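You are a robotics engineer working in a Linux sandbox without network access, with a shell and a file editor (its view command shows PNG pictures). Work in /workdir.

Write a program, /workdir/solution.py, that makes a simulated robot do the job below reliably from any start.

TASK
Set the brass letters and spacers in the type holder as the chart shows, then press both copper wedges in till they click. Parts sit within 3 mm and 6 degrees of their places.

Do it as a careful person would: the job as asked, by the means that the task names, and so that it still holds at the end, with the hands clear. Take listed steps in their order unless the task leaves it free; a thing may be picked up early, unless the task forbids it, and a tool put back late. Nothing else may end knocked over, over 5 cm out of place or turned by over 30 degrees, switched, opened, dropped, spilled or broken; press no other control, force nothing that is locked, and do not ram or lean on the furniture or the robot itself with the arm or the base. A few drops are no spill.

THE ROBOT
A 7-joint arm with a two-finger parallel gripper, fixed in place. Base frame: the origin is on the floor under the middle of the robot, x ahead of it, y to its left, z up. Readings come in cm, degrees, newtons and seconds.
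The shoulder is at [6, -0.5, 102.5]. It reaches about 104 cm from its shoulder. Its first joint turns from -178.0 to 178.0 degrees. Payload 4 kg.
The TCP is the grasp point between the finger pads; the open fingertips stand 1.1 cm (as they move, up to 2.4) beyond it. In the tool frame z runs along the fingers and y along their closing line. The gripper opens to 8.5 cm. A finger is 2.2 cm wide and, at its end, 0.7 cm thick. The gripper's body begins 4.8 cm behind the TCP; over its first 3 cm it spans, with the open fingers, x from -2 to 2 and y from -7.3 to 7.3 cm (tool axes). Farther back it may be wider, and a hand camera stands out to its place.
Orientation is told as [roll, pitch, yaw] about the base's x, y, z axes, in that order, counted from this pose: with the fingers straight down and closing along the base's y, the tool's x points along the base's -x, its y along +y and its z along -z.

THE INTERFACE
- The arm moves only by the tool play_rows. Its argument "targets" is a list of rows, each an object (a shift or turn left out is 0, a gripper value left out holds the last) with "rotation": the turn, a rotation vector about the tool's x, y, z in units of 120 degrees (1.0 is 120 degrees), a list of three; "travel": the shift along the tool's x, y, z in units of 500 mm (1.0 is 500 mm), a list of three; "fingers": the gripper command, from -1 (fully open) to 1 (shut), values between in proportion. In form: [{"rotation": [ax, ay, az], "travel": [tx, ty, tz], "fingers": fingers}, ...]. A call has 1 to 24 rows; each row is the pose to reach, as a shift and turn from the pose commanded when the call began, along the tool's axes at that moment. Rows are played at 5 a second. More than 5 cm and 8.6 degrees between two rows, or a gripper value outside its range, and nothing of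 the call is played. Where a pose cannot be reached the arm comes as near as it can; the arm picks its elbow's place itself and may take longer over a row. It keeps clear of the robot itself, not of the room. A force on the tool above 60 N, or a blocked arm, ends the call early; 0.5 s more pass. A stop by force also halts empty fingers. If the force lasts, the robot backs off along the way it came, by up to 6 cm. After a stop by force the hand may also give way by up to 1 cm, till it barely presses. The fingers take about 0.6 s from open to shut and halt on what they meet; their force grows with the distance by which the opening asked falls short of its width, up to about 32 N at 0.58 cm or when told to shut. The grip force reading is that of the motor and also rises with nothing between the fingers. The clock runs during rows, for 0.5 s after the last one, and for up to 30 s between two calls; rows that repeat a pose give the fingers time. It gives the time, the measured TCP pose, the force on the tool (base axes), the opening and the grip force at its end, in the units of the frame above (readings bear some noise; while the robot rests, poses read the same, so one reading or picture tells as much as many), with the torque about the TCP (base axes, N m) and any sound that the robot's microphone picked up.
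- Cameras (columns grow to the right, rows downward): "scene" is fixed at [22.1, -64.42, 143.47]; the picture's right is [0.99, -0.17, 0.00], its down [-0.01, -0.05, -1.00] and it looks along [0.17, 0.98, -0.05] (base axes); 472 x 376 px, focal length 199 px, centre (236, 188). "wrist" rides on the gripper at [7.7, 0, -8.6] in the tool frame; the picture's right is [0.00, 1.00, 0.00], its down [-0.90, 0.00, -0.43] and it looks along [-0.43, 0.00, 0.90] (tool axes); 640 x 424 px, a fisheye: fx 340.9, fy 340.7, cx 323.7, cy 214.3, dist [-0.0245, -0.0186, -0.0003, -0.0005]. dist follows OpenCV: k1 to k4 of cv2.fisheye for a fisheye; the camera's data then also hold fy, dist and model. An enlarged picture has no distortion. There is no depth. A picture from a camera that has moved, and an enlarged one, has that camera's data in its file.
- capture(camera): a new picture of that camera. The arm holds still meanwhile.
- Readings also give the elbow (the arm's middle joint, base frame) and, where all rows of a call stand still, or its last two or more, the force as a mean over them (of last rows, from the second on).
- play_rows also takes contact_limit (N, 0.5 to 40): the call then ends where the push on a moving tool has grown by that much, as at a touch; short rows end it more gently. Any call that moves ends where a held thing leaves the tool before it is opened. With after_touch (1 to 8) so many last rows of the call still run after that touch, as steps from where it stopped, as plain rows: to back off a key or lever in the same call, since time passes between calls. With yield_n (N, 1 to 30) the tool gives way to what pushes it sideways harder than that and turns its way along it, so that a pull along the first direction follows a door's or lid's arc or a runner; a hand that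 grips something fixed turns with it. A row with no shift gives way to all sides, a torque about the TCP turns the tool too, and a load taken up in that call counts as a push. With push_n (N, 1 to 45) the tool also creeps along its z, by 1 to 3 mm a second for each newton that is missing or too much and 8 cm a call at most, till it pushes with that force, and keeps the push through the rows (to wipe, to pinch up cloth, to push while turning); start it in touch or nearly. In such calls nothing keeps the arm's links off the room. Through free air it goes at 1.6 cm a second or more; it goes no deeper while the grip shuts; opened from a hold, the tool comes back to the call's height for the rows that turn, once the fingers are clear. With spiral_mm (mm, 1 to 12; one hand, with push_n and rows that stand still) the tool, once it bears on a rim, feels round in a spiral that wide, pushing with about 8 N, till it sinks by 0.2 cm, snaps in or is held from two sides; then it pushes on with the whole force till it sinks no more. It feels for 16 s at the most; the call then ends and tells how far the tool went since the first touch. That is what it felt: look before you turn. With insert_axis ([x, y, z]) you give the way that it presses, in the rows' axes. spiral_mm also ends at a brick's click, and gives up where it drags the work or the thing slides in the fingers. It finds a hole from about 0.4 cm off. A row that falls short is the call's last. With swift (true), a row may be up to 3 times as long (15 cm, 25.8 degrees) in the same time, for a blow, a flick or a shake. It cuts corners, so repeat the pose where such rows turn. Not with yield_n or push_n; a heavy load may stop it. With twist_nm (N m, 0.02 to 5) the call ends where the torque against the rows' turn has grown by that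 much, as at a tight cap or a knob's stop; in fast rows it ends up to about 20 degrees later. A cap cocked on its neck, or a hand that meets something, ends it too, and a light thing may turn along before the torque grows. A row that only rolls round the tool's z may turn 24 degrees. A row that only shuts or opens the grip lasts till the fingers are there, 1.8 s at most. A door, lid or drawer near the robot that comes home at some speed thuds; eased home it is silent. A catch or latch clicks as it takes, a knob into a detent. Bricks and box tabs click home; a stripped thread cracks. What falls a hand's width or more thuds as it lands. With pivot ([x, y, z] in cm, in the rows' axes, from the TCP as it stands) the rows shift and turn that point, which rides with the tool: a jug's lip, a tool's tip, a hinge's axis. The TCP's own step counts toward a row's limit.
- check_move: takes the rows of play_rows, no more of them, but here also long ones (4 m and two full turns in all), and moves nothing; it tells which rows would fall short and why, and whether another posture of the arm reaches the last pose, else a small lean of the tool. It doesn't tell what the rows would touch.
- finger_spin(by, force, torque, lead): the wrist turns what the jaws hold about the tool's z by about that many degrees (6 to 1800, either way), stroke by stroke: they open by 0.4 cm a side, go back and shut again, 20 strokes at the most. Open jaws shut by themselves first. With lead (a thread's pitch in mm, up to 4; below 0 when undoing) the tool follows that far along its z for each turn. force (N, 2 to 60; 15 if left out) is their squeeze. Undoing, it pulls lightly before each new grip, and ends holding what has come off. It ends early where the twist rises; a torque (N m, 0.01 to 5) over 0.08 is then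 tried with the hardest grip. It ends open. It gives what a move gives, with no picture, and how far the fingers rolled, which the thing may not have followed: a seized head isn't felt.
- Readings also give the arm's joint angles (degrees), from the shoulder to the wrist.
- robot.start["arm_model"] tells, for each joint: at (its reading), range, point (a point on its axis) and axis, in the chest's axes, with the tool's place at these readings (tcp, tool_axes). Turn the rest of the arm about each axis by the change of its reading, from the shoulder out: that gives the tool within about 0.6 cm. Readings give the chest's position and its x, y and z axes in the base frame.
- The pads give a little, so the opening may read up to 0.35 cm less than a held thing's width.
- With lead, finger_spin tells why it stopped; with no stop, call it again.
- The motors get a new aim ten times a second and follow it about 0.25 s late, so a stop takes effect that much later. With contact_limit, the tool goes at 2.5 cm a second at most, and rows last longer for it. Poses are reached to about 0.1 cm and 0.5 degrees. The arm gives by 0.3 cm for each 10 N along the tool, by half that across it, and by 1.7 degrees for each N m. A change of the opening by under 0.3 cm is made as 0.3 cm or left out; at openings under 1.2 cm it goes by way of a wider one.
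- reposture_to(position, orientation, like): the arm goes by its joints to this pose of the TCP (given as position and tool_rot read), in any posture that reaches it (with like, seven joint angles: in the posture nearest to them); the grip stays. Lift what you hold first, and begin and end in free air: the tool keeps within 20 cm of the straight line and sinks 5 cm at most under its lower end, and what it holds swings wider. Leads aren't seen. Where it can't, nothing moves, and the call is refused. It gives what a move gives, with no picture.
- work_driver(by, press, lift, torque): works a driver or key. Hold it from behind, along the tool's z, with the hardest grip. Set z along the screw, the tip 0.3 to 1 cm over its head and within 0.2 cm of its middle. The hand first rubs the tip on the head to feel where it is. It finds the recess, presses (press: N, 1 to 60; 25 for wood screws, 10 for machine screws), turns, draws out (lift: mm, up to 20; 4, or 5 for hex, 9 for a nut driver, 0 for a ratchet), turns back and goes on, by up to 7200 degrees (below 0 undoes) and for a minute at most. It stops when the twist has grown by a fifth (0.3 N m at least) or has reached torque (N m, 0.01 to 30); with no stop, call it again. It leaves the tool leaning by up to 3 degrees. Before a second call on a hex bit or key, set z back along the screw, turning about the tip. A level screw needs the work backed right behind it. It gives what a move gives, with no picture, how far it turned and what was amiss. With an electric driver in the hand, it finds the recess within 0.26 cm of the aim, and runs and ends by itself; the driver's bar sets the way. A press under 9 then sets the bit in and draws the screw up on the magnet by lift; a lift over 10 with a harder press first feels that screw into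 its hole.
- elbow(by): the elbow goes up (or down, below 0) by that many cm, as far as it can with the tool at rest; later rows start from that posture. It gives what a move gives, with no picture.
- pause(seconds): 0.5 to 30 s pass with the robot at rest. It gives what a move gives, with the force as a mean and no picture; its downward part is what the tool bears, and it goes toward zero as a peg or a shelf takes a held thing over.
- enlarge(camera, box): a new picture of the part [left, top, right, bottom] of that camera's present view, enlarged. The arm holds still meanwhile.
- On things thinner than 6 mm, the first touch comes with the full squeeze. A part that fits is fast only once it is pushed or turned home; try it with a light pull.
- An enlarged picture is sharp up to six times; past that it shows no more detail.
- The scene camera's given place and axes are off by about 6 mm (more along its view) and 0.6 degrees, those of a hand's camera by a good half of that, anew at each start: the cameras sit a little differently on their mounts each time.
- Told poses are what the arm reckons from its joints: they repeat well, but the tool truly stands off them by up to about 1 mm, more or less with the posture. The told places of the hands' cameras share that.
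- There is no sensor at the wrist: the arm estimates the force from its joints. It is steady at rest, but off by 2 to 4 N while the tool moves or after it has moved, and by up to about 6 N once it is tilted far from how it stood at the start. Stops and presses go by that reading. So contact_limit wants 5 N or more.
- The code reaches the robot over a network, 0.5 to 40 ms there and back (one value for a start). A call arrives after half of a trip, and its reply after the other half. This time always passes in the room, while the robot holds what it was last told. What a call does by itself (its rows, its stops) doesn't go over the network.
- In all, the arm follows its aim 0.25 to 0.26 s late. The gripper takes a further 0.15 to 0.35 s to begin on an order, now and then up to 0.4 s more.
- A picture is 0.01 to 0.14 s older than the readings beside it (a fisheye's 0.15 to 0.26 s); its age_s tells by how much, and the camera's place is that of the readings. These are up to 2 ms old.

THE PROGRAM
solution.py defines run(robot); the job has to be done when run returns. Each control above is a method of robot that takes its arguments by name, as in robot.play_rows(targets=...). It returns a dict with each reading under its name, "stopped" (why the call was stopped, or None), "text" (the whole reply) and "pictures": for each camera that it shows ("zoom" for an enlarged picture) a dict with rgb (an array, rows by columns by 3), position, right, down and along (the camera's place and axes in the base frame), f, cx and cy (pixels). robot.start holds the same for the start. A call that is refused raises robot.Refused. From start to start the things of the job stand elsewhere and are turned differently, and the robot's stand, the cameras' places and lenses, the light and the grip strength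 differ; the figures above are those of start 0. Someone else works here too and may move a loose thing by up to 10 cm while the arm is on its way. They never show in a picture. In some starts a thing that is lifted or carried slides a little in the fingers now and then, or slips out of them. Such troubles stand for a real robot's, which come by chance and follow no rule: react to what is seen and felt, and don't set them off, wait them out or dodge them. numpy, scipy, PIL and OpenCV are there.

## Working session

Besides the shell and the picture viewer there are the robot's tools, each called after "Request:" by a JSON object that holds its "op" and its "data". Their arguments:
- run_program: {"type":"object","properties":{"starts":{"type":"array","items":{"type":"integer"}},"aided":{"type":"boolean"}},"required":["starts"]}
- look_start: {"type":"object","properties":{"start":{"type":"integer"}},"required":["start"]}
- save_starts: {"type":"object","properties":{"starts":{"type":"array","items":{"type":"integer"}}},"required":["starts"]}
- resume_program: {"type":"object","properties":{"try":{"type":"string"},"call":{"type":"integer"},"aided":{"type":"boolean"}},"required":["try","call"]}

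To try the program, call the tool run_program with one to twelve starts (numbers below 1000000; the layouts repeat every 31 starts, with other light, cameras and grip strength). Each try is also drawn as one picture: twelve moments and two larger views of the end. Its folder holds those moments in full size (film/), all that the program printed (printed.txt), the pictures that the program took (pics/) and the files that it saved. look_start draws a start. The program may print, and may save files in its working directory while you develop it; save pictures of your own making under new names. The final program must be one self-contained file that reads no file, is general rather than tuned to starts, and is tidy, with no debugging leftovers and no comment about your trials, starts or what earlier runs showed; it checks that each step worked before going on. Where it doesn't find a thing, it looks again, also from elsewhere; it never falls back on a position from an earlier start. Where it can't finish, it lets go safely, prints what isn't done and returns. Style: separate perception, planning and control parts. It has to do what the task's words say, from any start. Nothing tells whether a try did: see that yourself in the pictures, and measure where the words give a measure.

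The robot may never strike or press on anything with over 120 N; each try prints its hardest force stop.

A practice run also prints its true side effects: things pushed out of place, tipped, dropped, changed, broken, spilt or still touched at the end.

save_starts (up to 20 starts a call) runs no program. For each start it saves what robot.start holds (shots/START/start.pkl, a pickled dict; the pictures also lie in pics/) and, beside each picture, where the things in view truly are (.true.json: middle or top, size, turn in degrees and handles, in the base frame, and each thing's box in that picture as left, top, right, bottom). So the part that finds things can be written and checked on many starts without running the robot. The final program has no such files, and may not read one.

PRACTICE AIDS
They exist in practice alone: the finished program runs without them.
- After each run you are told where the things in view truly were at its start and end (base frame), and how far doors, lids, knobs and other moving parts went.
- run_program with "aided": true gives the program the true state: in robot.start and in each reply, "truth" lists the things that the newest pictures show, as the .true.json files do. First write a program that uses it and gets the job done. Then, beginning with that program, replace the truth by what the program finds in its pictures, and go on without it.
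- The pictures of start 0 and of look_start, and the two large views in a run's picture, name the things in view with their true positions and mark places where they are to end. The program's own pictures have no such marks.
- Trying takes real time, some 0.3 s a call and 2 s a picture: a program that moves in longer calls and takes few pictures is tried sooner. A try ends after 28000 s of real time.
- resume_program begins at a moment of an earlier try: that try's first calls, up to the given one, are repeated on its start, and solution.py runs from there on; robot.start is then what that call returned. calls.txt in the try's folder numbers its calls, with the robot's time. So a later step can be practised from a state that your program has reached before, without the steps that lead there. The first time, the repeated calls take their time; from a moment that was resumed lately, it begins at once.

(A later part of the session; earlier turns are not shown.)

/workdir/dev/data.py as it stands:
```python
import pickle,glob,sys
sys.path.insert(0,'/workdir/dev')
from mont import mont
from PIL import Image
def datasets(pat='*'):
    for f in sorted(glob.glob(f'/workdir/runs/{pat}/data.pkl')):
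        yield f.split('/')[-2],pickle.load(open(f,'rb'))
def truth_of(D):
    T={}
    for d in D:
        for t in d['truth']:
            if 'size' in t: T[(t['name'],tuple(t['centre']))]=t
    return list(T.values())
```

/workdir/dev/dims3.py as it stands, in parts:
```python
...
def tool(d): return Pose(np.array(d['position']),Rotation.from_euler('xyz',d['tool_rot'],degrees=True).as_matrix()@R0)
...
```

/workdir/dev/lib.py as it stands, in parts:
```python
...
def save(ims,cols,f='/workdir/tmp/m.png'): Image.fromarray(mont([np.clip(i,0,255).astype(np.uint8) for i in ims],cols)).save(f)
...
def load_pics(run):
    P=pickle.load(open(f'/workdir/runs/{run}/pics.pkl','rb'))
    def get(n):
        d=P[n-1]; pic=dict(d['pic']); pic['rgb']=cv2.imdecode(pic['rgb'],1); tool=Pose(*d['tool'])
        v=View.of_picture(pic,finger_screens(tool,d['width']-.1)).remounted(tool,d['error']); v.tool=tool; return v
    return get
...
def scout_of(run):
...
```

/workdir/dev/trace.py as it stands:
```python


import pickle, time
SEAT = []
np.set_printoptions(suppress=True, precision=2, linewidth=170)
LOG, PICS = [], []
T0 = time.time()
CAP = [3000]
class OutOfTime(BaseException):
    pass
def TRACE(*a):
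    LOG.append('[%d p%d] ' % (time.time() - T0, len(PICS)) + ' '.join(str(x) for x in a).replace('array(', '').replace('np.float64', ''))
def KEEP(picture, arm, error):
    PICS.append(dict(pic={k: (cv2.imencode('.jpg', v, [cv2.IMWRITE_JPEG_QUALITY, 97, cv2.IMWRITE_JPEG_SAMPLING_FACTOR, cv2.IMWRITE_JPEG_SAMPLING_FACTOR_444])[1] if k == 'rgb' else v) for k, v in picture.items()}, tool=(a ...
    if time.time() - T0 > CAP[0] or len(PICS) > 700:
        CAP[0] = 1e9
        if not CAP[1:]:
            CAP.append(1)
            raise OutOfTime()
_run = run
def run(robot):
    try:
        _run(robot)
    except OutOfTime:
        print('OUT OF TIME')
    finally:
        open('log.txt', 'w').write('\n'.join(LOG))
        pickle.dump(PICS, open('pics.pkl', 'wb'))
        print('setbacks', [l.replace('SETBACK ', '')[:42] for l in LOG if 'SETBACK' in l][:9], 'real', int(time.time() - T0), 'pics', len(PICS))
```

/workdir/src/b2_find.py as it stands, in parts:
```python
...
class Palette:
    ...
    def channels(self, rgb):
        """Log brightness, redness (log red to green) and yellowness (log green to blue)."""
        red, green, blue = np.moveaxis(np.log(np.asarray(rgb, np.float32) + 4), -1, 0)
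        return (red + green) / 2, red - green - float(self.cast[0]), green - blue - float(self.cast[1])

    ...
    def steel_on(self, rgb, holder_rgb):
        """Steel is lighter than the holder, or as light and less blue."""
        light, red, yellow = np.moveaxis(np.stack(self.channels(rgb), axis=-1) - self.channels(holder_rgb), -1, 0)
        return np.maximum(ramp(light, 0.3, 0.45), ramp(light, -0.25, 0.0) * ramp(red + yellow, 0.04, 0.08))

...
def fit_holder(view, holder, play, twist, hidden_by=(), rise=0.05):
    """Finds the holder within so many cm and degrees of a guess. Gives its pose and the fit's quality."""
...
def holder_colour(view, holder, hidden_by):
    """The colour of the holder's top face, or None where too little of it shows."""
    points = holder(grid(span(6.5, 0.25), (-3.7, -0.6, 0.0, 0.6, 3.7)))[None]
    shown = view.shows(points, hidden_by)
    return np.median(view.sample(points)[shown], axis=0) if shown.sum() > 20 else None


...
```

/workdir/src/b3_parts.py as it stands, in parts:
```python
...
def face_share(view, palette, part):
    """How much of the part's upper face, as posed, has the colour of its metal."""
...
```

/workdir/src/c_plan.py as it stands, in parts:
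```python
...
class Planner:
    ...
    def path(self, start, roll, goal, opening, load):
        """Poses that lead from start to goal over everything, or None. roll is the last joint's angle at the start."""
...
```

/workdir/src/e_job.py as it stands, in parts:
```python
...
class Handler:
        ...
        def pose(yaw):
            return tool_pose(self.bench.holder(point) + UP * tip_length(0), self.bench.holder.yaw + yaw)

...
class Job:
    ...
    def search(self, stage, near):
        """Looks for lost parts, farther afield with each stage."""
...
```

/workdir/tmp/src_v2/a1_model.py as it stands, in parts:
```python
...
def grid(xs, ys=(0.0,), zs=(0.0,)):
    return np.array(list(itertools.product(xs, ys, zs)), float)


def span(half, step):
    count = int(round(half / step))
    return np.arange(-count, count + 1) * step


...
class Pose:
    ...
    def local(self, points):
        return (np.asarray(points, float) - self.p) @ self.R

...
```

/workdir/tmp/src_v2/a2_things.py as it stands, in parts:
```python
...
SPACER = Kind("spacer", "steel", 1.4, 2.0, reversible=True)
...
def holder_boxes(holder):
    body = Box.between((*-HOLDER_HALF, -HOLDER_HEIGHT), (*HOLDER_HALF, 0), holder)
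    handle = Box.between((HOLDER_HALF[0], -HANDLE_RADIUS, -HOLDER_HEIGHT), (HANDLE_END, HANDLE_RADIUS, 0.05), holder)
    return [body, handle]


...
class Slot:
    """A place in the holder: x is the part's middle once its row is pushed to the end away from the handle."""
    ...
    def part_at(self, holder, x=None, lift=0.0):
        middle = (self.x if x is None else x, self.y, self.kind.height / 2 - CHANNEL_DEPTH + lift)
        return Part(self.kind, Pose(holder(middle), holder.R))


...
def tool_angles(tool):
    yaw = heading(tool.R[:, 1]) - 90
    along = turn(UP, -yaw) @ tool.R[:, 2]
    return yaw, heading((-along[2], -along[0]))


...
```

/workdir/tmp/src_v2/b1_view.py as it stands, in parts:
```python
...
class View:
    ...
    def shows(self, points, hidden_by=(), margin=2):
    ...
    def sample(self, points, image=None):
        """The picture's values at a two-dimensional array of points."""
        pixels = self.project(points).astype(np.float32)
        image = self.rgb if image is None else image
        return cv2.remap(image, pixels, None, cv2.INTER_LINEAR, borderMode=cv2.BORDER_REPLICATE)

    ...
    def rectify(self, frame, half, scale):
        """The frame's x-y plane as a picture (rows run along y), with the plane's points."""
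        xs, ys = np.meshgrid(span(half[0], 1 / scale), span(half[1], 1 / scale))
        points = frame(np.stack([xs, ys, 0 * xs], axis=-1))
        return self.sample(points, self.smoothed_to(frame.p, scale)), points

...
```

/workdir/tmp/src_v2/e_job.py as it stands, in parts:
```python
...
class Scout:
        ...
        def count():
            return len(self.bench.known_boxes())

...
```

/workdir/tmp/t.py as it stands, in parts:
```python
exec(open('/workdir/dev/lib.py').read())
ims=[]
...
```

```bash
cd /workdir && cat src/b3_parts.py
```

```text
def find_trays(views, palette, frame, half, floor):
    """Poses of the felt-lined trays on the patch of bench around a level frame."""
    scale, felt, weight = 3, 0.0, 1e-6
    for view in views:
        rgb, points = view.rectify(Pose.level((*frame.p[:2], floor + TRAY_FLOOR), frame.yaw), half, scale)
        sight = view.camera.p - points
        steep = view.shows(points) * (sight[..., 2] / np.linalg.norm(sight, axis=-1)) ** 6
        felt, weight = felt + steep * palette.felt(rgb), weight + steep
    felt = cv2.morphologyEx((felt / weight > 0.5).astype(np.uint8), cv2.MORPH_OPEN, np.ones((5, 5), np.uint8))
    trays = []
    for contour in cv2.findContours(felt, cv2.RETR_EXTERNAL, cv2.CHAIN_APPROX_NONE)[0]:
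        edge = points[contour[:, 0, 1], contour[:, 0, 0], :2].astype(np.float32)
        middle, sides, yaw = cv2.minAreaRect(edge)
        if np.all(np.abs(np.sort(sides)[::-1] / 2 - TRAY_HALF + TRAY_RIM_WIDTH) < 1.2):
            trays.append(Pose.level((*middle, floor), yaw + 90 * (sides[0] < sides[1])))
    return trays


SPOT_HEIGHT = 1.4


@dataclass(eq=False)
class Spot:
    """Something on the bench with the colour of one of the metals; part is set once it has been examined."""
    place: np.ndarray
    metal: str
    strength: float
    part: Part = None
    leaning: bool = False
    doubtful: bool = False
    pending: bool = True
    looks: int = 0
    drags: int = 0

    @staticmethod
    def over(part, floor):
        return Spot(np.array([*part.pose.p[:2], floor + SPOT_HEIGHT]), part.kind.metal, 1.0)

    def forget(self):
        self.part, self.pending = None, True

    @property
    def promise(self):
        """Grey things abound, so a steel spot counts for less."""
        return self.strength - 0.25 * (self.metal == "steel")


def find_spots(view, palette, frame, half, hidden_by, holder):
    """Blobs of a part's size that stand out from their surroundings in a metal's colour, around a frame on the bench."""
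    scale = 5
    rgb, points = view.rectify(frame.shifted(UP * SPOT_HEIGHT), half, scale)
    ground = view.camera.p + (points - view.camera.p) * (1 + SPOT_HEIGHT / (view.camera.p[2] - points[..., 2:]))
    shown = view.shows(ground, hidden_by)
    smooth = cv2.GaussianBlur(rgb, (0, 0), 0.7)
    here = np.array(palette.channels(smooth))
    light, red, yellow = here - np.array(palette.channels(cv2.medianBlur(rgb.astype(np.uint8), 6 * scale + 1)))
    pale = ramp(here[2], 0.28, 0.18) * ramp(np.abs(here[1] - 0.04), 0.24, 0.16)
    grey = holder_colour(view, holder, hidden_by)
    on_holder = 0.0 if grey is None else palette.steel_on(smooth, grey)
    on_bench = np.maximum(ramp(yellow, -0.05, -0.15) * ramp(light, -0.9, -0.5), ramp(light, 0.3, 0.5))
    over_holder = holder_boxes(holder)[0].grown(0.6).hides(view.camera.p, ground)
    brass, copper = palette.brass(rgb) * ramp(yellow, 0.15, 0.3), palette.copper(rgb) * ramp(red, 0.15, 0.3)
    wanted_and_unwanted = {
        "brass": (brass, 0.4 * brass),
        "copper": (copper, 0.4 * copper),
        "steel": (pale * np.where(over_holder, on_holder, on_bench), 1.5 * pale * np.where(over_holder, on_holder, 1.0)),
    }
    radius = np.linalg.norm(grid(span(3.2, 1 / scale), span(3.2, 1 / scale)), axis=1).reshape(33, 33)
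    core, ring = np.exp(-(radius / 0.7) ** 2 / 2), (radius > 2.2) & (radius < 3.2)
    blobs = np.array([weighted_mean(wanted * shown, core) - weighted_mean(unwanted * shown, ring)
                      for wanted, unwanted in wanted_and_unwanted.values()])
    strongest = blobs.max(axis=0)
    return [Spot(points[at], list(wanted_and_unwanted)[int(np.argmax(blobs[:, at[0], at[1]]))], float(strongest[at]))
            for at in peaks(strongest, 2 * scale, 0.2)]


LEVEL_FREEDOM = np.array([0.15, 0.15, 0.03, 0.5, 0.5, 3])
FULL_FREEDOM = np.array([0.2, 0.2, 0.2, 8, 8, 8])


def face_share(view, palette, part):
    """How much of the part's upper face, as posed, has the colour of its metal."""
    axis = int(np.argmax(np.abs(part.pose.R[2])))
    points = grid(*[np.linspace(-0.85, 0.85, 7)] * 3) * part.kind.half
    points[:, axis] = part.kind.half[axis] * np.sign(part.pose.R[2, axis])
    points = part.pose(points)[None]
    shown = view.shows(points)
    return float(np.sum(palette.metals(view.sample(points))[part.kind.metal] * shown) / max(shown.sum(), 1))


def fit_part(view, part, hidden_by=(), freedom=LEVEL_FREEDOM):
    pose, quality = fit_outline([view], part.kind.outline, part.pose, freedom, 0.15, hidden_by)
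    return Part(part.kind, pose), quality


def find_letter(view, place, floor, play, kinds=LETTERS, yaws=range(0, 360, 6)):
    """The upright letter whose glyph fits best near a place, with the score of that fit."""
    view = view.crop(np.array([place[0], place[1], floor + 2]), 2.2 + 1.5 * play, 1.5 * GLYPH_SCALE)
    face = floor + LETTERS[0].height + GLYPH_RISE

    def best_of(place, yaws, play, kinds):
        return max(((*match_glyphs(view, Pose.level((*place[:2], face), yaw), np.full(2, play), kinds)[0], yaw)
                    for yaw in yaws), key=lambda entry: entry[0])

    _, kind, place, yaw = best_of(place, yaws, play, kinds)
    score, kind, place, yaw = best_of(place, yaw + span(4, 1), 0.15, kinds)
    return Part.resting(kind, turn(UP, yaw), place, floor), score


def find_block(view, palette, place, floor, play, kinds, rests, hidden_by):
    """Blocks whose edges fit near a place, among some kinds and ways of resting: (part, quality), the best first."""
    coarse = view.crop(np.array([place[0], place[1], floor + 1]), 2.2 + play, 18)
    shifts, tried = grid(span(play, 0.07), span(play, 0.07)), []
    for kind, rest in itertools.product(kinds, rests):
        poses = [Part.resting(kind, turn(UP, yaw) @ rest, place, floor).pose for yaw in range(0, 180, 5)]
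        found = search_outline(coarse, kind.outline, poses, shifts, hidden_by)
        across = [entry for entry in found if abs(wrap(level_heading(entry[1]) - level_heading(found[0][1]), 180)) > 45]
        tried += [(score, Part(kind, pose)) for score, pose in found[:1] + across[:1]]
    fits = []
    for _, part in sorted(tried, key=lambda entry: -entry[0])[:6]:
        for way in (part, part.reversed()) if part.lying else (part,):
            fitted, quality = fit_part(view, way, hidden_by)
            fits.append((fitted, quality * ramp(face_share(view, palette, fitted), 0.2, 0.6)))
    return sorted(fits, key=lambda entry: -entry[1])


@lru_cache
def block_turns():
    """All ways in which a block can be turned, about 12 degrees apart; those that look the same are left out."""
    heights = (np.arange(140) + 0.5) / 140
    return [turn(UP, 137.5 * k) @ turn(EY, np.degrees(np.arccos(height))) @ turn(UP, spin)
            for k, height in enumerate(heights) for spin in range(0, 180, 12)]


def find_tumbled_block(views, palette, place, kinds, guesses, hidden_by):
    """A block that rests in any way near a place, from views of two or more sides: (part, quality)."""
    hidden_by = [box for box in hidden_by if box.distance(place) < 4]
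    crops = [view.crop(place, 3.0, 12) for view in views]
    shifts = [grid(span(0.9, 0.09), span(0.9, 0.09)) @ crop.camera.R.T for crop in crops]
    tried = []
    for kind, R in itertools.product(kinds, block_turns()):
        hits = [hit for crop, steps in zip(crops, shifts)
                for hit in search_outline(crop, kind.outline, [Pose(place, R)], steps, hidden_by)]
        if len(hits) == len(crops):
            middle = meeting_point(crops, [pose.p for _, pose in hits])
            tried.append((sum(score for score, _ in hits), Part(kind, Pose(middle, R))))

    def fitted(part):
        pose, quality = fit_outline(views, part.kind.outline, part.pose, FULL_FREEDOM, 0.25, hidden_by)
        part = Part(part.kind, pose)
        return part, quality * ramp(np.mean([face_share(view, palette, part) for view in views]), 0.15, 0.5)

    starts = [*guesses, *(part for _, part in sorted(tried, key=lambda entry: -entry[0])[:25])]
    if not starts:
        return None, 0.0
    best, _ = max(map(fitted, starts), key=lambda entry: entry[1])
    axes = [np.eye(3)[:, order] * (1, 1, np.linalg.det(np.eye(3)[:, order])) for order in itertools.permutations(range(3))]
    others = [Part(kind, Pose(best.pose.p, best.pose.R @ swap)) for kind in KINDS_OF[best.kind.metal] for swap in axes]
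    return max((fitted(way) for part in others for way in (part, part.reversed())), key=lambda entry: entry[1])
```

```bash
cd /workdir && cat > dev/seat_test.py <<'E'
exec(open('/workdir/dev/lib.py').read())
import sys
run=sys.argv[1]; ns=[int(a) for a in sys.argv[2:]]
sc,get,L=scout_of(run)
ims=[]
for n in ns:
    v=get(n)
    h,q=fit_holder(v,sc.bench.holder,1.5,12,(),rise=0.0)
    out=[]
    for (x,y) in ((-5.015,2.1525),(3.285,2.1525),(-5.015,-2.1525),(3.285,-2.1525)):
        part=Slot(SPACER,x,y).part_at(h)
        head = part.pose(grid(span(0.5, 0.1), span(0.7, 0.1), (SPACER.height / 2,)))[None]
        grey=holder_colour(v,h,())
        d=(np.stack(sc.palette.channels(v.sample(head)),axis=-1)-sc.palette.channels(grey)).reshape(-1,3).mean(0)
        out.append('fs %.2f st %.2f d %s'%(face_share(v,sc.palette,part),sc.palette.steel_on(v.sample(head),grey).mean(),np.round(d,2)))
    print(n,round(q,2),grey,' | '.join(out))
    ims.append(cv2.resize(v.rgb,None,fx=.75,fy=.75))
save(ims,2)
E
python3 dev/seat_test.py 021_start66 165 166 181 182 183 184
```

```text
165 0.74 [78.78 72.8  65.83] fs 0.97 st 1.00 d [0.74 0.01 0.01] | fs 0.97 st 0.99 d [ 0.52  0.01 -0.  ] | fs 0.72 st 1.00 d [0.61 0.03 0.04] | fs 0.58 st 0.96 d [0.41 0.04 0.05]
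166 0.73 [67.81 62.77 56.99] fs 0.98 st 1.00 d [0.72 0.02 0.01] | fs 0.91 st 0.99 d [0.55 0.01 0.  ] | fs 0.73 st 1.00 d [0.61 0.03 0.05] | fs 0.55 st 0.98 d [0.42 0.04 0.05]
181 0.73 [69.1  63.87 57.63] fs 0.96 st 1.00 d [0.77 0.02 0.01] | fs 0.97 st 1.00 d [ 0.57  0.01 -0.01] | fs 0.69 st 1.00 d [0.63 0.03 0.04] | fs 0.51 st 0.99 d [0.44 0.04 0.05]
182 0.71 [73.59 67.8  61.84] fs 0.97 st 1.00 d [0.73 0.01 0.02] | fs 0.93 st 1.00 d [0.57 0.01 0.01] | fs 0.74 st 1.00 d [0.62 0.03 0.05] | fs 0.58 st 1.00 d [0.43 0.04 0.06]
183 0.68 [66.89 60.41 51.99] fs 0.81 st 1.00 d [ 0.83  0.   -0.02] | fs 0.79 st 0.99 d [ 0.57  0.01 -0.02] | fs 0.66 st 1.00 d [ 0.71  0.01 -0.01] | fs 0.50 st 0.97 d [0.5  0.02 0.  ]
184 0.68 [63.62 57.52 50.34] fs 0.90 st 1.00 d [ 0.78  0.   -0.01] | fs 0.88 st 1.00 d [ 0.6   0.01 -0.01] | fs 0.67 st 1.00 d [0.69 0.01 0.01] | fs 0.32 st 0.98 d [0.46 0.03 0.04]
```

View /workdir/tmp/m.png

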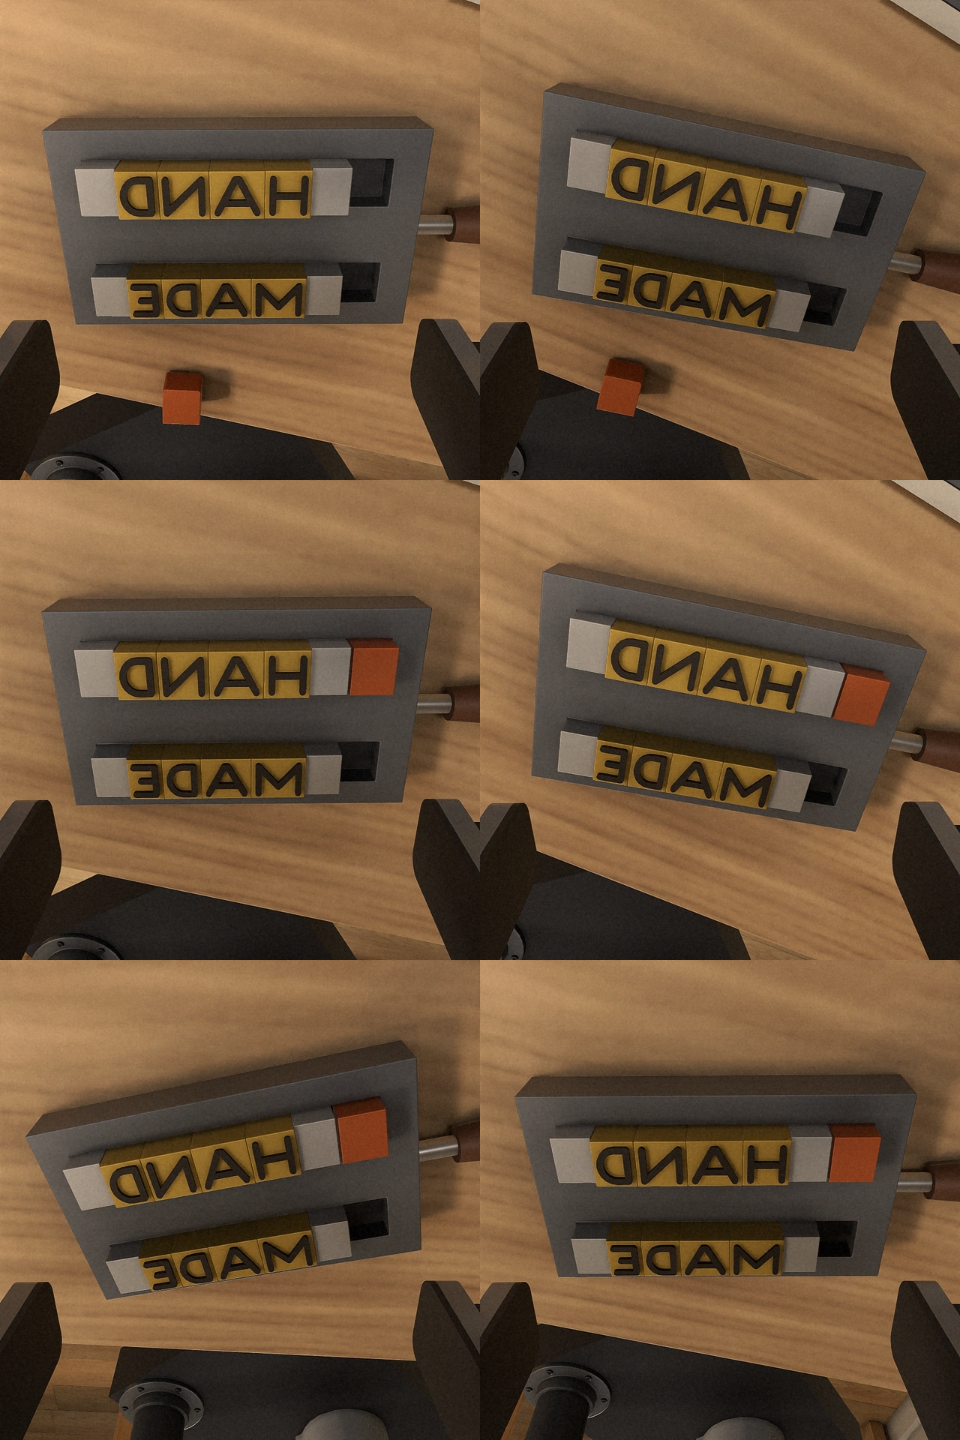

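```bash
cd /workdir && cat > dev/colour_stats.py <<'E'
exec(open('/workdir/dev/lib.py').read())
import sys,os
from multiprocessing import Pool
def one(run):
    try:
        sc,get,L=scout_of(run)
    except Exception as e:
        return run,None
    S=[];W=[]
    ns=[int(re.search(r'p(\d+)',l).group(1)) for l in L if '] seat ' in l and l.count('|')>=6]
    for n in ns[::2][:8]:
        v=get(n)
        h,q=fit_holder(v,sc.bench.holder,2.5,12,(),rise=0.0)
        if q<.55: continue
        grey=holder_colour(v,h,())
        for (x,y) in ((-5.015,2.1525),(3.285,2.1525),(-5.015,-2.1525),(3.285,-2.1525)):
            part=Slot(SPACER,x,y).part_at(h)
            head = part.pose(grid(span(0.5, 0.1), span(0.7, 0.1), (SPACER.height / 2,)))[None]
            if sc.palette.steel_on(v.sample(head),grey).mean()>.9:
                c=np.stack(sc.palette.channels(v.sample(head)),axis=-1).reshape(-1,3)
                if c[:,2].mean()<.4: S.append(c.mean(0))
        pts=h(grid(span(8,.5),(-7,-6,6,7),(-2,)))[None]
        c=np.stack(sc.palette.channels(v.sample(pts)),axis=-1)[v.shows(pts,holder_boxes(h))]
        W+=list(c[(c[:,0]>3.6)])
    return run,(np.array(S),np.array(W),sc.palette.cast)
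runs=sorted(d for d in os.listdir('/workdir/runs') if d[:3]>='016' and os.path.exists(f'/workdir/runs/{d}/pics.pkl'))
with Pool(6) as p:
    for run,r in p.imap(one,runs):
        if r is None or not len(r[0]): print(run,'-'); continue
        S,W,c=r
        print('%-14s cast %s steel red %.2f..%.2f yel %.2f..%.2f | wood red %s yel %s'%(run,np.round(c,2),S[:,1].min(),S[:,1].max(),S[:,2].min(),S[:,2].max(),np.round(np.percentile(W[:,1],[10,50]),2),np.round(np.percentile(W[:,2],[10,50]),2)))
E
nproc; time python3 dev/colour_stats.py
```

```text
2
016_start6 -
017_start6     cast [-0.01 -0.01] steel red 0.09..0.12 yel 0.09..0.12 | wood red [0.26 0.29] yel [0.34 0.37]
018_start0     cast [-0.02  0.01] steel red 0.09..0.11 yel 0.08..0.11 | wood red [0.27 0.29] yel [0.34 0.37]
018_start1     cast [-0.08 -0.04] steel red 0.07..0.09 yel 0.06..0.11 | wood red [0.25 0.28] yel [0.31 0.35]
018_start2     cast [0.   0.01] steel red 0.08..0.11 yel 0.07..0.10 | wood red [0.26 0.3 ] yel [0.33 0.36]
018_start3     cast [-0.02 -0.01] steel red 0.08..0.11 yel 0.06..0.10 | wood red [0.25 0.28] yel [0.32 0.35]
019_start8     cast [-0.07 -0.04] steel red 0.07..0.09 yel 0.06..0.10 | wood red [0.25 0.29] yel [0.31 0.35]
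019_start9     cast [-0.05 -0.05] steel red 0.09..0.11 yel 0.10..0.12 | wood red [0.27 0.3 ] yel [0.35 0.39]
020_start1     cast [-0.08 -0.04] steel red 0.07..0.10 yel 0.06..0.11 | wood red [0.24 0.28] yel [0.31 0.35]
020_start10    cast [-0.06 -0.03] steel red 0.08..0.11 yel 0.07..0.10 | wood red [0.25 0.29] yel [0.33 0.36]
020_start11 -
020_start5     cast [-0.02 -0.01] steel red 0.09..0.10 yel 0.07..0.10 | wood red [0.25 0.28] yel [0.32 0.36]
020_start7     cast [-0.02  0.01] steel red 0.07..0.09 yel 0.06..0.09 | wood red [0.26 0.28] yel [0.31 0.34]
020_start9     cast [-0.05 -0.05] steel red 0.09..0.10 yel 0.10..0.12 | wood red [0.27 0.3 ] yel [0.35 0.38]
021_start62    cast [-0.04 -0.  ] steel red 0.09..0.11 yel 0.08..0.12 | wood red [0.26 0.28] yel [0.33 0.37]
021_start64    cast [-0.03  0.02] steel red 0.09..0.12 yel 0.08..0.12 | wood red [0.26 0.29] yel [0.34 0.37]
021_start66    cast [-0.02 -0.01] steel red 0.10..0.14 yel 0.10..0.16 | wood red [0.27 0.31] yel [0.37 0.41]
021_start69    cast [ 0.01 -0.  ] steel red 0.09..0.11 yel 0.08..0.13 | wood red [0.27 0.3 ] yel [0.33 0.37]
021_start71    cast [ 0.03 -0.01] steel red 0.09..0.12 yel 0.09..0.13 | wood red [0.27 0.31] yel [0.35 0.38]
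021_start73    cast [-0.03 -0.01] steel red 0.07..0.10 yel 0.05..0.10 | wood red [0.26 0.29] yel [0.31 0.35]
real	0m50.237s
user	1m22.047s
sys	0m8.808s
```

```bash
cd /workdir && grep -n "stopped" runs/021_start69/log.txt | head; grep -n "INJECT\|SETBACK\|heard" runs/021_start64/log.txt | cut -c1-170 | head -60
```

```text
44:[216 p55]    > 212.3 stopped in row 22: the force on the tool passed its limit at 60 N (the readings are from after the stop); the commanded pose is now the measured one
111:[551 p94]    > 532.7 stopped in row 8: the held thing left the tool; the commanded pose is now the measured one
42:[203 p57] INJECT D [-1.34 -0.69  0.  ]
43:[206 p57] SETBACK a part slipped out of the fingers
52:[334 p66] INJECT D [ 5.44 -3.48  0.  ]
53:[337 p66] SETBACK a part slipped out of the fingers
62:[428 p73] INJECT corner D [ 8.53 -2.25  0.  ]
63:[430 p73] SETBACK a part slipped out of the fingers
72:[466 p80] INJECT D [-13.4   -1.38  -2.  ]
73:[469 p80] SETBACK a part slipped out of the fingers
84:[515 p89] INJECT D [-4.69  1.05  0.  ]
85:[518 p89] SETBACK a part slipped out of the fingers
156:[889 p133] INJECT spacer [0.91 2.08 0.  ]
157:[891 p133] SETBACK a part slipped out of the fingers
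166:[905 p138] SETBACK again a part doesn't sit in its channel
257:[1434 p196] SETBACK a part slipped out of the fingers
278:[1533 p211]    > 1406.7 heard: snap
285:[1555 p213] SETBACK a part slipped out of the fingers
286:[1558 p213]    > 1436.9 heard: thud, thud, thud, thud
```

```bash
cd /workdir && sed -n 110,216p src/b2_find.py; sed -n '150,175p;245,300p' runs/021_start64/log.txt | grep -v "\] holder 0.[789]" | cut -c1-200
```

```text
def calibrate_mount(shots, holder, height_known):
    """The wrist camera's mount error and the holder's pose, from (view, tool) pairs that show the holder."""
    error = np.zeros(6)
    for play in (2.0, 0.4):
        seen = []
        for view, tool in shots:
            mounted = view.remounted(tool, error)
            fitted, quality = fit_holder(mounted, holder, play, 3, rise=1.0)
            if quality > 0.5:
                seen.append((view, tool, match_edges(mounted, HOLDER_OUTLINE, fitted, 3)))
        if len(seen) < 4 or np.linalg.norm(np.ptp([tool.p[:2] for _, tool, _ in seen], axis=0)) < 16:
            return None

        def moved(x):
            return holder.nudged(np.array([x[6], x[7], 0.0 if height_known else x[8], 0, 0, x[9]]))

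        def misses(x):
            found = [matches.misses(view.remounted(tool, x[:6]), moved(x)) * np.sqrt(matches.weights)
                     for view, tool, matches in seen]
            return np.concatenate([*found, x[:3] / 0.4, x[3:6] / 0.01, x[8:9]])

        solved = least_squares(misses, np.concatenate([error, np.zeros(4)]), loss="soft_l1", f_scale=0.5, x_scale="jac")
        error, holder = solved.x[:6], moved(solved.x)
    return (error, holder) if np.median(np.abs(solved.fun)) < 1.0 else None


def fit_chart(view, chart):
    leaning = Pose(chart.p, turn(UP, chart.yaw) @ turn(EX, CHART_LEAN))
    return fit_outline([view], CHART_OUTLINE, leaning, np.array([1.0, 1.0, 1.0, 0.1, 0.1, 4]), 1.0, tolerance=0.06)


def find_chart(view, palette):
    """The chart in a wide view: the dark grey drawing that encloses the most yellow."""
    light = palette.channels(view.rgb)[0]
    grey, yellow = palette.grey(view.rgb) > 0.5, palette.brass(view.rgb) > 0.5
    drawings = []
    for level in np.arange(4.4, 5.2, 0.15):
        dark = cv2.morphologyEx((grey & (light < level)).astype(np.uint8), cv2.MORPH_OPEN, np.ones((5, 5), np.uint8))
        for contour in cv2.findContours(dark, cv2.RETR_EXTERNAL, cv2.CHAIN_APPROX_NONE)[0]:
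            inside = cv2.fillPoly(np.zeros_like(dark), [contour], 1) > 0
            if inside.sum() > 1500 and yellow[inside].mean() > 0.05:
                drawings.append(contour[:, 0])
    ring = grid((-1, 1), (-1, 1))[[0, 1, 3, 2]] * (*HOLDER_HALF * CHART_SCALE, 0)
    found = []
    for contour in drawings:
        rays = view.rays(contour) @ view.camera.R
        corners = cv2.approxPolyN((1000 * rays[:, :2] / rays[:, 2:]).astype(np.float32), 4)[0].astype(float) / 1000
        for order in [np.roll(way, shift, axis=0) for way in (corners, corners[::-1]) for shift in range(4)]:
            _, rotation, place = cv2.solvePnP(ring, order, np.eye(3), None, flags=cv2.SOLVEPNP_SQPNP)
            chart = view.camera @ Pose(place.ravel(), cv2.Rodrigues(rotation)[0])
            if angle_between(chart.R[2], turn(EX, CHART_LEAN)[2]) < 12:
                found.append(fit_chart(view, chart))
    chart, quality = max(found, key=lambda entry: entry[1], default=(None, 0.0))
    return chart if quality > 0.45 else None


GLYPH_SCALE = 16


def ink(rgb):
    """High where a picture of brass or yellow paper bears a dark stroke."""
    smooth = np.asarray(rgb, np.float32)
    return smooth[..., 2] - (smooth[..., 0] + smooth[..., 1]) / 2


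def match_glyphs(view, frame, play, kinds, size=1.0):
    """For each kind (score, kind, place): where its glyph fits best near the frame's origin, in the x-y plane."""
    rgb, points = view.rectify(frame, (np.array([1.1, 0.9]) + play) * size, GLYPH_SCALE / size)
    image, found = ink(rgb), []
    for kind in kinds:
        glyph = kind.glyph(GLYPH_SCALE)
        _, score, _, (column, row) = cv2.minMaxLoc(cv2.matchTemplate(image, glyph, cv2.TM_CCOEFF_NORMED))
        found.append((score, kind, points[row + glyph.shape[0] // 2, column + glyph.shape[1] // 2]))
    return sorted(found, key=lambda entry: -entry[0])


def read_chart(view, chart, palette):
    """The slots of both rows, each from the holder's closed end toward the handle, or None if unclear."""
    rows = []
    for y in CHANNEL_LINES:
        def metal_at(x):
            patch = chart(grid(x + span(0.3, 0.1), y + span(0.8, 0.1)) * CHART_SCALE)[None]
            shares = {metal: share.mean() for metal, share in palette.metals(view.sample(patch)).items()}
            shares["steel"] *= palette.channels(view.sample(patch))[0].mean() > ground + 0.25
            shares["brass"] *= 2
            return max(shares, key=shares.get) if max(shares.values()) > 0.5 else None

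        ground = palette.channels(view.sample(chart(grid(span(4, 0.5)) * CHART_SCALE)[None]))[0].mean()
        slots, drawn, end = [], -CHANNEL_HALF[0], -CHANNEL_HALF[0]
        while end < CHANNEL_HALF[0] - 1 and (metal := metal_at(drawn + 0.7)):
            kind = KINDS_OF[metal][0]
            if metal == "brass":
                frames = [Pose(chart(np.array([drawn + kind.width / 2, y, 0]) * CHART_SCALE), chart.R) for kind in LETTERS]
                matches = [match_glyphs(view, frame, (0.15 - 1.1 + kind.width / 2, 0.15), [kind], CHART_SCALE)[0]
                           for frame, kind in zip(frames, LETTERS)]
                score, kind, place = max(matches, key=lambda entry: entry[0])
                if score < 0.6:
                    return None
                drawn = chart.local(place)[0] / CHART_SCALE - kind.width / 2
            slots.append(Slot(kind, end + kind.width / 2, y))
            drawn, end = drawn + kind.width, end + kind.width
        if not slots or slots[-1].kind is not WEDGE or abs(end - CHANNEL_HALF[0]) > 0.4:
            return None
        rows.append(slots)
    return rows
[866 p128]   head 0.3
[870 p130] exam steel 0.64 [ 26.09 -15.61   1.4 ] ('spacer', [68.68, 18.05, 90.  ]), (1.0), 37) 0.91 False
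[870 p130]   head 0.34
[876 p132] gone steel [ 29.09 -27.01   1.4 ] 0.6
[876 p132] move spacer [62.53 21.65 90.  ] open 3.4 [-159.   -0.] None
[879 p133] track spacer 0.91 1.0
[889 p133] INJECT spacer [0.91 2.08 0.  ]
[891 p133] SETBACK a part slipped out of the fingers
[898 p135] seat sp 0.88 -0.01 -0.01 | D 0.87 +0.06 +0.06 | N 0.92 +0.05 +0.06 | A 0.58 +0.07 +0.06 | H 0.60 -0.01 +0.00 | sp 0.90 +0.04 -0.02 | we 0.63 -0.19 +0.35 | sp 0.52 +0.31 -0.42
[900 p136] seat A 0.58 +0.00 +0.06 | H 0.48 -0.01 +0.00 | sp 0.89 +0.05 -0.02 | we 0.61 -0.28 +0.34 | sp 0.62 +0.22 +0.56
[903 p137] seat A 0.50 +0.07 +0.06 | H 0.65 -0.01 +0.00 | we 0.57 -0.07 +0.49 | sp 0.52 +0.49 -0.27
[905 p138] seat A 0.58 +0.00 +0.06 | we 0.62 -0.20 +0.52 | sp 0.44 +0.29 -0.23
[905 p138] SETBACK again a part doesn't sit in its channel
[918 p141] exam1 brass 1.0 [ -5.49 -13.88   1.4 ] 0.76
[923 p142] gone brass [ -5.49 -13.88   1.4 ] 1.0
[928 p144] exam1 steel 1.0 [ -4.11 -15.08   1.4 ] 0.5
[963 p146]   tumbled L [47.67 41.   90.3 ] [0.07 1.   0.05] 0.6
[965 p146] exam brass 1.0 [ -5.91 -14.08   1.4 ] ('E', [47.67, 40.85, 90.4 ]), (-0.0), -44) 0.6 False
[997 p148]   tumbled spacer [46.93 41.55 92.91] [-0. -0. -1.] 0.87
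[997 p148] exam steel 1.0 [ -6.11 -16.08   1.4 ] ('spacer', [46.93, 41.55, 92.91]), (-1.0), 133) 0.87 True
[1007 p150] exam1 steel 1.0 [ -2.34 -15.08   1.4 ] 0.9
[1022 p152]   tumbled spacer [48.72 39.88 90.6 ] [-0.01  0.   -1.  ] 0.88
[1390 p191] seat sp 0.89 -0.01 -0.01 | D 0.86 +0.07 +0.06 | N 0.93 +0.05 +0.06 | A 0.92 +0.03 +0.06 | H 0.91 +0.02 +0.00 | sp 0.90 +0.05 -0.02 | we 0.64 -0.19 +0.35 | sp 0.89 -0.02 -0.03 | E 0.82 +0.0
[1390 p191] move spacer [68.68 18.05 90.  ] open 3.4 [-143.   -0.] None
[1393 p192] track spacer 0.91 0.96
[1405 p194] held spacer steady 0.83 slid 0.90 [-0.02  0.   -0.  ] 0.1
[1415 p194] in spacer 0 0 0 left 0.03
[1419 p194] slide 0.12
[1425 p195] seat sp 0.89 -0.01 -0.01 | D 0.86 +0.07 +0.06 | N 0.93 +0.05 +0.06 | A 0.91 +0.03 +0.06 | H 0.91 +0.02 +0.00 | sp 0.91 +0.04 -0.02 | we 0.62 -0.18 +0.35 | sp 0.89 -0.01 -0.03 | E 0.82 +0.0
[1425 p195] move wedge [38.18 34.75 89.3 ] open 3.4 [-107.  -28.] ([49.76, 28.1 , 89.5 ]), [-57.,  62.]))
[1428 p196] track wedge 0.89 0.86
[1434 p196]    > 1312.1 stopped in row 4: the held thing left the tool; the commanded pose is now the measured one
[1434 p196] SETBACK a part slipped out of the fingers
[1440 p198] seat sp 0.89 -0.02 -0.01 | D 0.85 +0.07 +0.06 | N 0.92 +0.05 +0.06 | A 0.91 +0.03 +0.06 | H 0.92 +0.02 +0.00 | sp 0.91 +0.04 -0.02 | we 0.64 -0.18 +0.35 | sp 0.89 -0.02 -0.04 | E 0.80 +0.0
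[1444 p200] exam copper 0.72 [  0.57 -23.74   1.4 ] ('wedge', [44.71, 29.8 , 89.3 ]), (-0.0), 178) 0.89 False
[1444 p200]   head 0.19
[1447 p201]   head 0.4
[1452 p203] gone steel [  2.02 -27.46   1.4 ] 0.47
[1453 p203] move wedge [44.71 29.8  89.3 ] open 3.4 [-92. -28.] ([49.76, 28.1 , 89.5 ]), [-57.,  62.]))
[1457 p204] track wedge 0.89 0.86
[1473 p204] down 0.72
[1480 p206] exam copper 1.0 [  5.56 -21.46   1.4 ] ('wedge', [49.86, 28.1 , 89.49]), (1.0), 123) 0.85 False
[1480 p206]   head 0.32
[1480 p206] move wedge [49.86 28.1  89.49] open 3.4 [-237.   -0.] None
[1485 p207] track wedge 0.89 1.0
[1494 p209] held wedge steady 0.89 slid 0.90 [-0.09  0.   -0.  ] 0.1
[1506 p209] in wedge 0 0 0 left 0.1
[1514 p210] seat sp 0.89 -0.01 -0.01 | D 0.86 +0.07 +0.06 | N 0.92 +0.05 +0.06 | A 0.92 +0.03 +0.06 | H 0.91 +0.02 +0.00 | sp 0.92 +0.04 -0.02 | we 0.68 +0.19 -0.03 | sp 0.89 -0.01 -0.03 | E 0.82 +0.0
[1529 p211] press 14 0 0.1
[1533 p211]    > 1406.7 heard: snap
[1533 p211] press 22 1 0.01
[1540 p212] seat sp 0.89 -0.01 -0.01 | D 0.86 +0.07 +0.06 | N 0.92 +0.05 +0.06 | A 0.92 +0.03 +0.06 | H 0.91 +0.02 +0.00 | sp 0.92 +0.04 -0.02 | we 0.69 +0.13 -0.01 | sp 0.89 -0.01 -0.03 | E 0.82 +0.0
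[1540 p212] move wedge [53.98 17.39 89.3 ] open 3.4 [ 45. -38.] ([62.48, 21.73, 90.  ]), [-69.,  52.]))
[1546 p213] track wedge 0.9 0.92
[1555 p213]    > 1431.5 stopped in row 5: the held thing left the tool; the commanded pose is now the measured one
[1555 p213] SETBACK a part slipped out of the fingers
[1558 p213]    > 1436.9 heard: thud, thud, thud, thud
[1569 p217] exam steel 0.48 [  4.74 -27.77   1.4 ] ('spacer', [44.3 , 24.15, 89.4 ]), (0.0), 40) 0.0 False
[1573 p218] gone steel [  4.74 -27.77   1.4 ] 0.48
[1579 p220] gone steel [ 12.47 -28.82   1.4 ] 0.33
[1587 p222] gone steel [  6.87 -31.42   1.4 ] 0.29
[1599 p226] exam steel 0.25 [  5.67 -28.82   1.4 ] ('spacer', [45.04, 23.45, 89.5 ]), (-1.0), 45) 0.0 False
[1602 p227] gone steel [  5.67 -28.82   1.4 ] 0.25
[1608 p229] gone steel [ 12.87 -29.02   1.4 ] 0.25
[1620 p233] exam steel 0.22 [  5.27 -28.22   1.4 ] ('spacer', [44.34, 22.86, 89.4 ]), (0.0), 45) 0.0 False
[1623 p234] gone steel [  5.27 -28.22   1.4 ] 0.22
[1629 p236] gone steel [ 12.07 -28.42   1.4 ] 0.21
[1637 p238] gone steel [  0.77 -27.42   1.4 ] 0.48
[1645 p240] gone steel [-24.61 -26.97   1.4 ] 0.42
[1652 p242] gone steel [ -0.63 -11.42   1.4 ] 0.36
[1660 p244] gone steel [-18.8  -28.87   1.4 ] 0.35
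```

```bash
cd /workdir && sed -n '36,50p' runs/021_start69/log.txt | cut -c1-220; ls runs/021_start69; grep -n "" runs/021_start69/calls.txt | awk -F'[ :]+' '1' | sed -n '1,3p' | cut -c1-200; grep -n " 2[01][0-9]\.[0-9]" runs/021_start69/calls.txt | cut -c1-200 | head -20
```

```text
[177 p52] exam steel 0.62 [ -0.18 -21.04   1.4 ] ('spacer', [35.41, 29.27, 89.51]), (1.0), 177) 0.88 False
[177 p52]   head 0.28
[185 p52] drag [ 3.06 -2.57  0.  ] [-0.03  0.02 -0.01]
[190 p52] dragged [ 3.01 -2.46 -0.03]
[197 p54] exam steel 0.62 [  3.57 -20.41   1.4 ] ('spacer', [38.37, 26.83, 89.5 ]), (1.0), 177) 0.81 False
[197 p54]   head 0.29
[197 p54] move spacer [38.37 26.83 89.5 ] open 3.4 [-183.   -0.] None
[201 p55] track spacer 0.86 0.77
[216 p55]    > 212.3 stopped in row 22: the force on the tool passed its limit at 60 N (the readings are from after the stop); the commanded pose is now the measured one
[216 p55] INJECT corner spacer [ 8.48 -2.21  0.  ]
[219 p55] SETBACK a part slipped out of the fingers
[227 p57] holder 0.87 [-0.  0.  0.] 0.0
[227 p57] seat sp 0.73 +0.30 +0.38 | sp 0.47 +0.31 -0.42
[232 p59] exam steel 0.49 [ -3.81 -24.24   1.4 ] ('spacer', [30.89, 29.31, 89.51]), (-1.0), 87) 0.85 False
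[232 p59]   head -0.26
calls.txt
film
film.png
log.txt
pics
pics.pkl
printed.txt
solution.py
1:1 7.8 s reposture_to
2:2 7.9 s capture
3:3 10.6 s play_rows
122:122 201.5 s play_rows
123:123 202.8 s play_rows
124:124 207.2 s play_rows
125:125 212.3 s play_rows
126:126 213.0 s play_rows
127:127 214.9 s play_rows
128:128 215.9 s play_rows
129:129 218.3 s play_rows
130:130 218.3 s capture
```

```bash
cd /workdir && cat > tmp/t64.py <<'E'
exec(open('/workdir/dev/lib.py').read())
sc,get,L=scout_of('021_start64')
B=sc.bench.frame
print('wedge',B.local([53.98,17.39,89.3]),'goal',B.local([62.48,21.73,90]),'holder',B.local(sc.bench.holder.p))
print('first', B.local([38.18,34.75,89.3]), B.local([44.71,29.8,89.3]),B.local([49.76,28.1,89.3]))
ims=[]
for n in (212,213,214,215):
    v=get(n); print(n,B.local(v.tool.p),np.round(tool_angles(v.tool)))
    ims.append(cv2.resize(v.rgb,(640,480)))
save(ims,2)
E
python3 tmp/t64.py; grep -n " 14[23][0-9]\.[0-9] s" runs/021_start64/calls.txt | cut -c1-200 | head -20; cat runs/021_start64/printed.txt | cut -c1-400
```

```text
wedge [ 16.06 -26.08   0.8 ] goal [ 19.  -17.    1.5] holder [ -6.82 -16.04   2.  ]
first [ -7.39 -24.99   0.8 ] [  0.73 -23.86   0.8 ] [  5.5  -21.49   0.8 ]
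212 [ -6.81 -15.14  11.43] [-135.   -0.]
213 [ 16.1  -27.77   8.35] [ 46. -38.]
214 [ 14.09 -32.18  18.59] [-161.   30.]
215 [  4.1  -27.12  10.84] [-93.   0.]
732:732 1421.0 s play_rows
733:733 1421.0 s enlarge
734:734 1422.1 s play_rows
735:735 1425.4 s play_rows
736:736 1426.3 s play_rows
737:737 1427.2 s play_rows
738:738 1428.2 s play_rows
739:739 1430.1 s play_rows
740:740 1431.5 s play_rows
741:741 1436.9 s play_rows
742:742 1438.0 s play_rows
743:743 1438.1 s capture
Not done: wedge of row 2 is not set; the wedge of row 2 has not clicked
setbacks ['[206 p57] a part slipped out of the finger', '[337 p66] a part slipped out of the finger', '[430 p73] a part slipped out of the finger', '[469 p80] a part slipped out of the finger', '[518 p89] a part slipped out of the finger', '[891 p133] a part slipped out of the finge', "[905 p138] again a part doesn't sit in its", '[1434 p196] a part slipped out of the fing', '[1555 p213] a part sl
```

View /workdir/tmp/m.png

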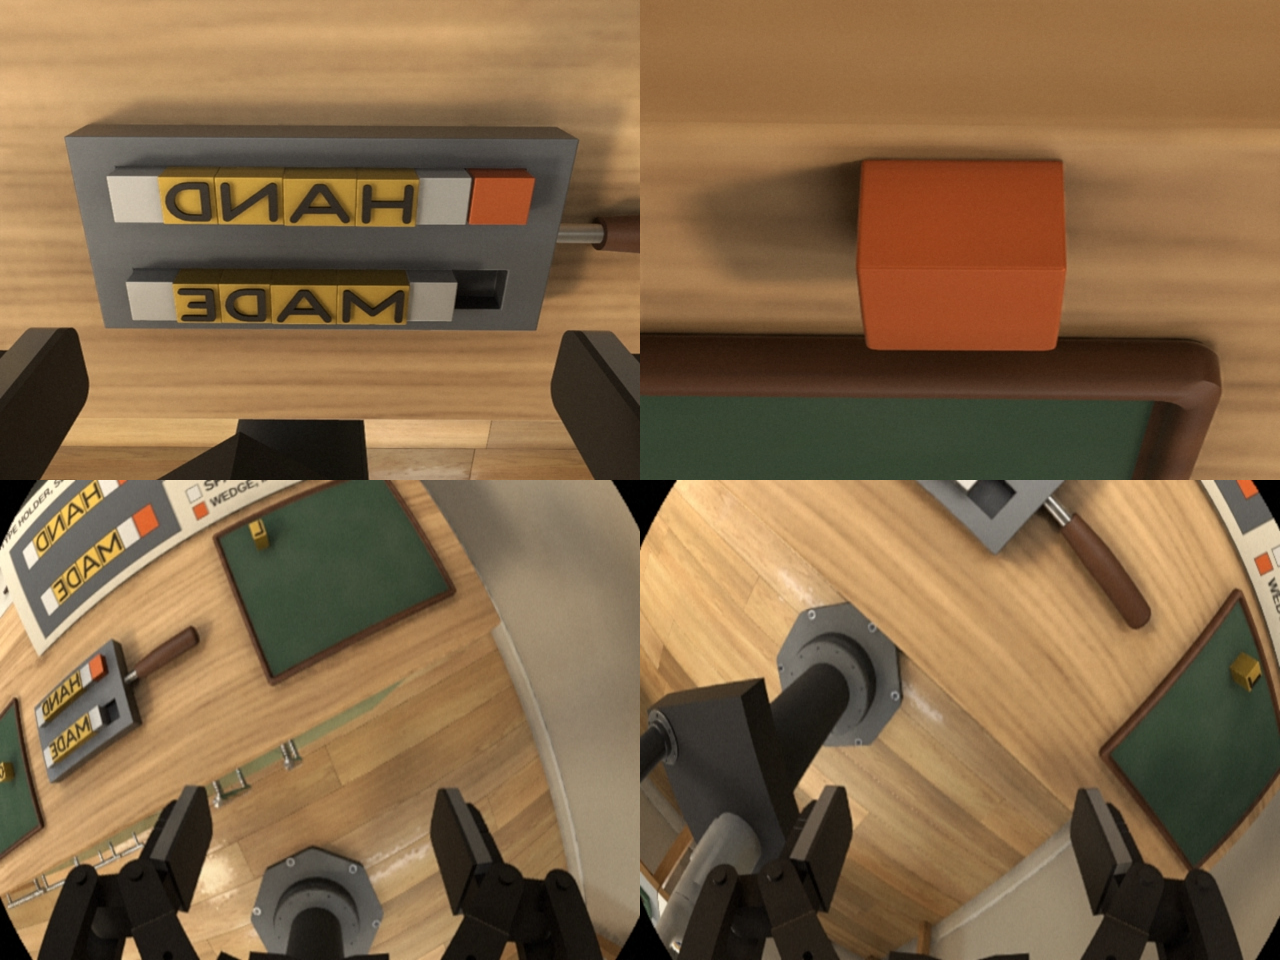

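```bash
cd /workdir && cat > tmp/edges.py <<'E'
exec(open('/workdir/dev/lib.py').read())
ims=[]
for run in ['021_start62','018_start1','021_start64','018_start3','021_start66','020_start5','017_start6','021_start69','019_start8','021_start71','020_start10','021_start73']:
    sc,get,L=scout_of(run)
    p0=int(re.search(r'p(\d+)',[l for l in L if '] chart' in l][0]).group(1))
    p1=int(re.search(r'p(\d+)',[l for l in L if '] trays' in l][0]).group(1))
    B=sc.bench.frame
    acc=0;W=1e-9
    for n in range(p0+1,p1+1):
        v=get(n)
        rgb,pts=v.rectify(Pose(B((-8,-16,0)),B.R),(54,18),5)
        s=v.camera.p-pts; w=v.shows(pts)*(s[...,2]/np.linalg.norm(s,axis=-1))**30
        acc=acc+rgb*w[...,None]; W=W+w
    im=(acc/W[...,None]).astype(np.uint8).copy()
    loc=B.local(pts)
    m=((np.abs(loc[...,1]+27.5)<.1)|(np.abs(loc[...,0]-37)<.1))&((np.arange(im.shape[1])[None]+np.arange(im.shape[0])[:,None])%8<2)
    im[m]=(255,0,0)
    ims.append(im[::-1] if loc[0,0,1]<loc[-1,0,1] else im)
save(ims,2)
E
python3 tmp/edges.py
```

```text
(no output)
```

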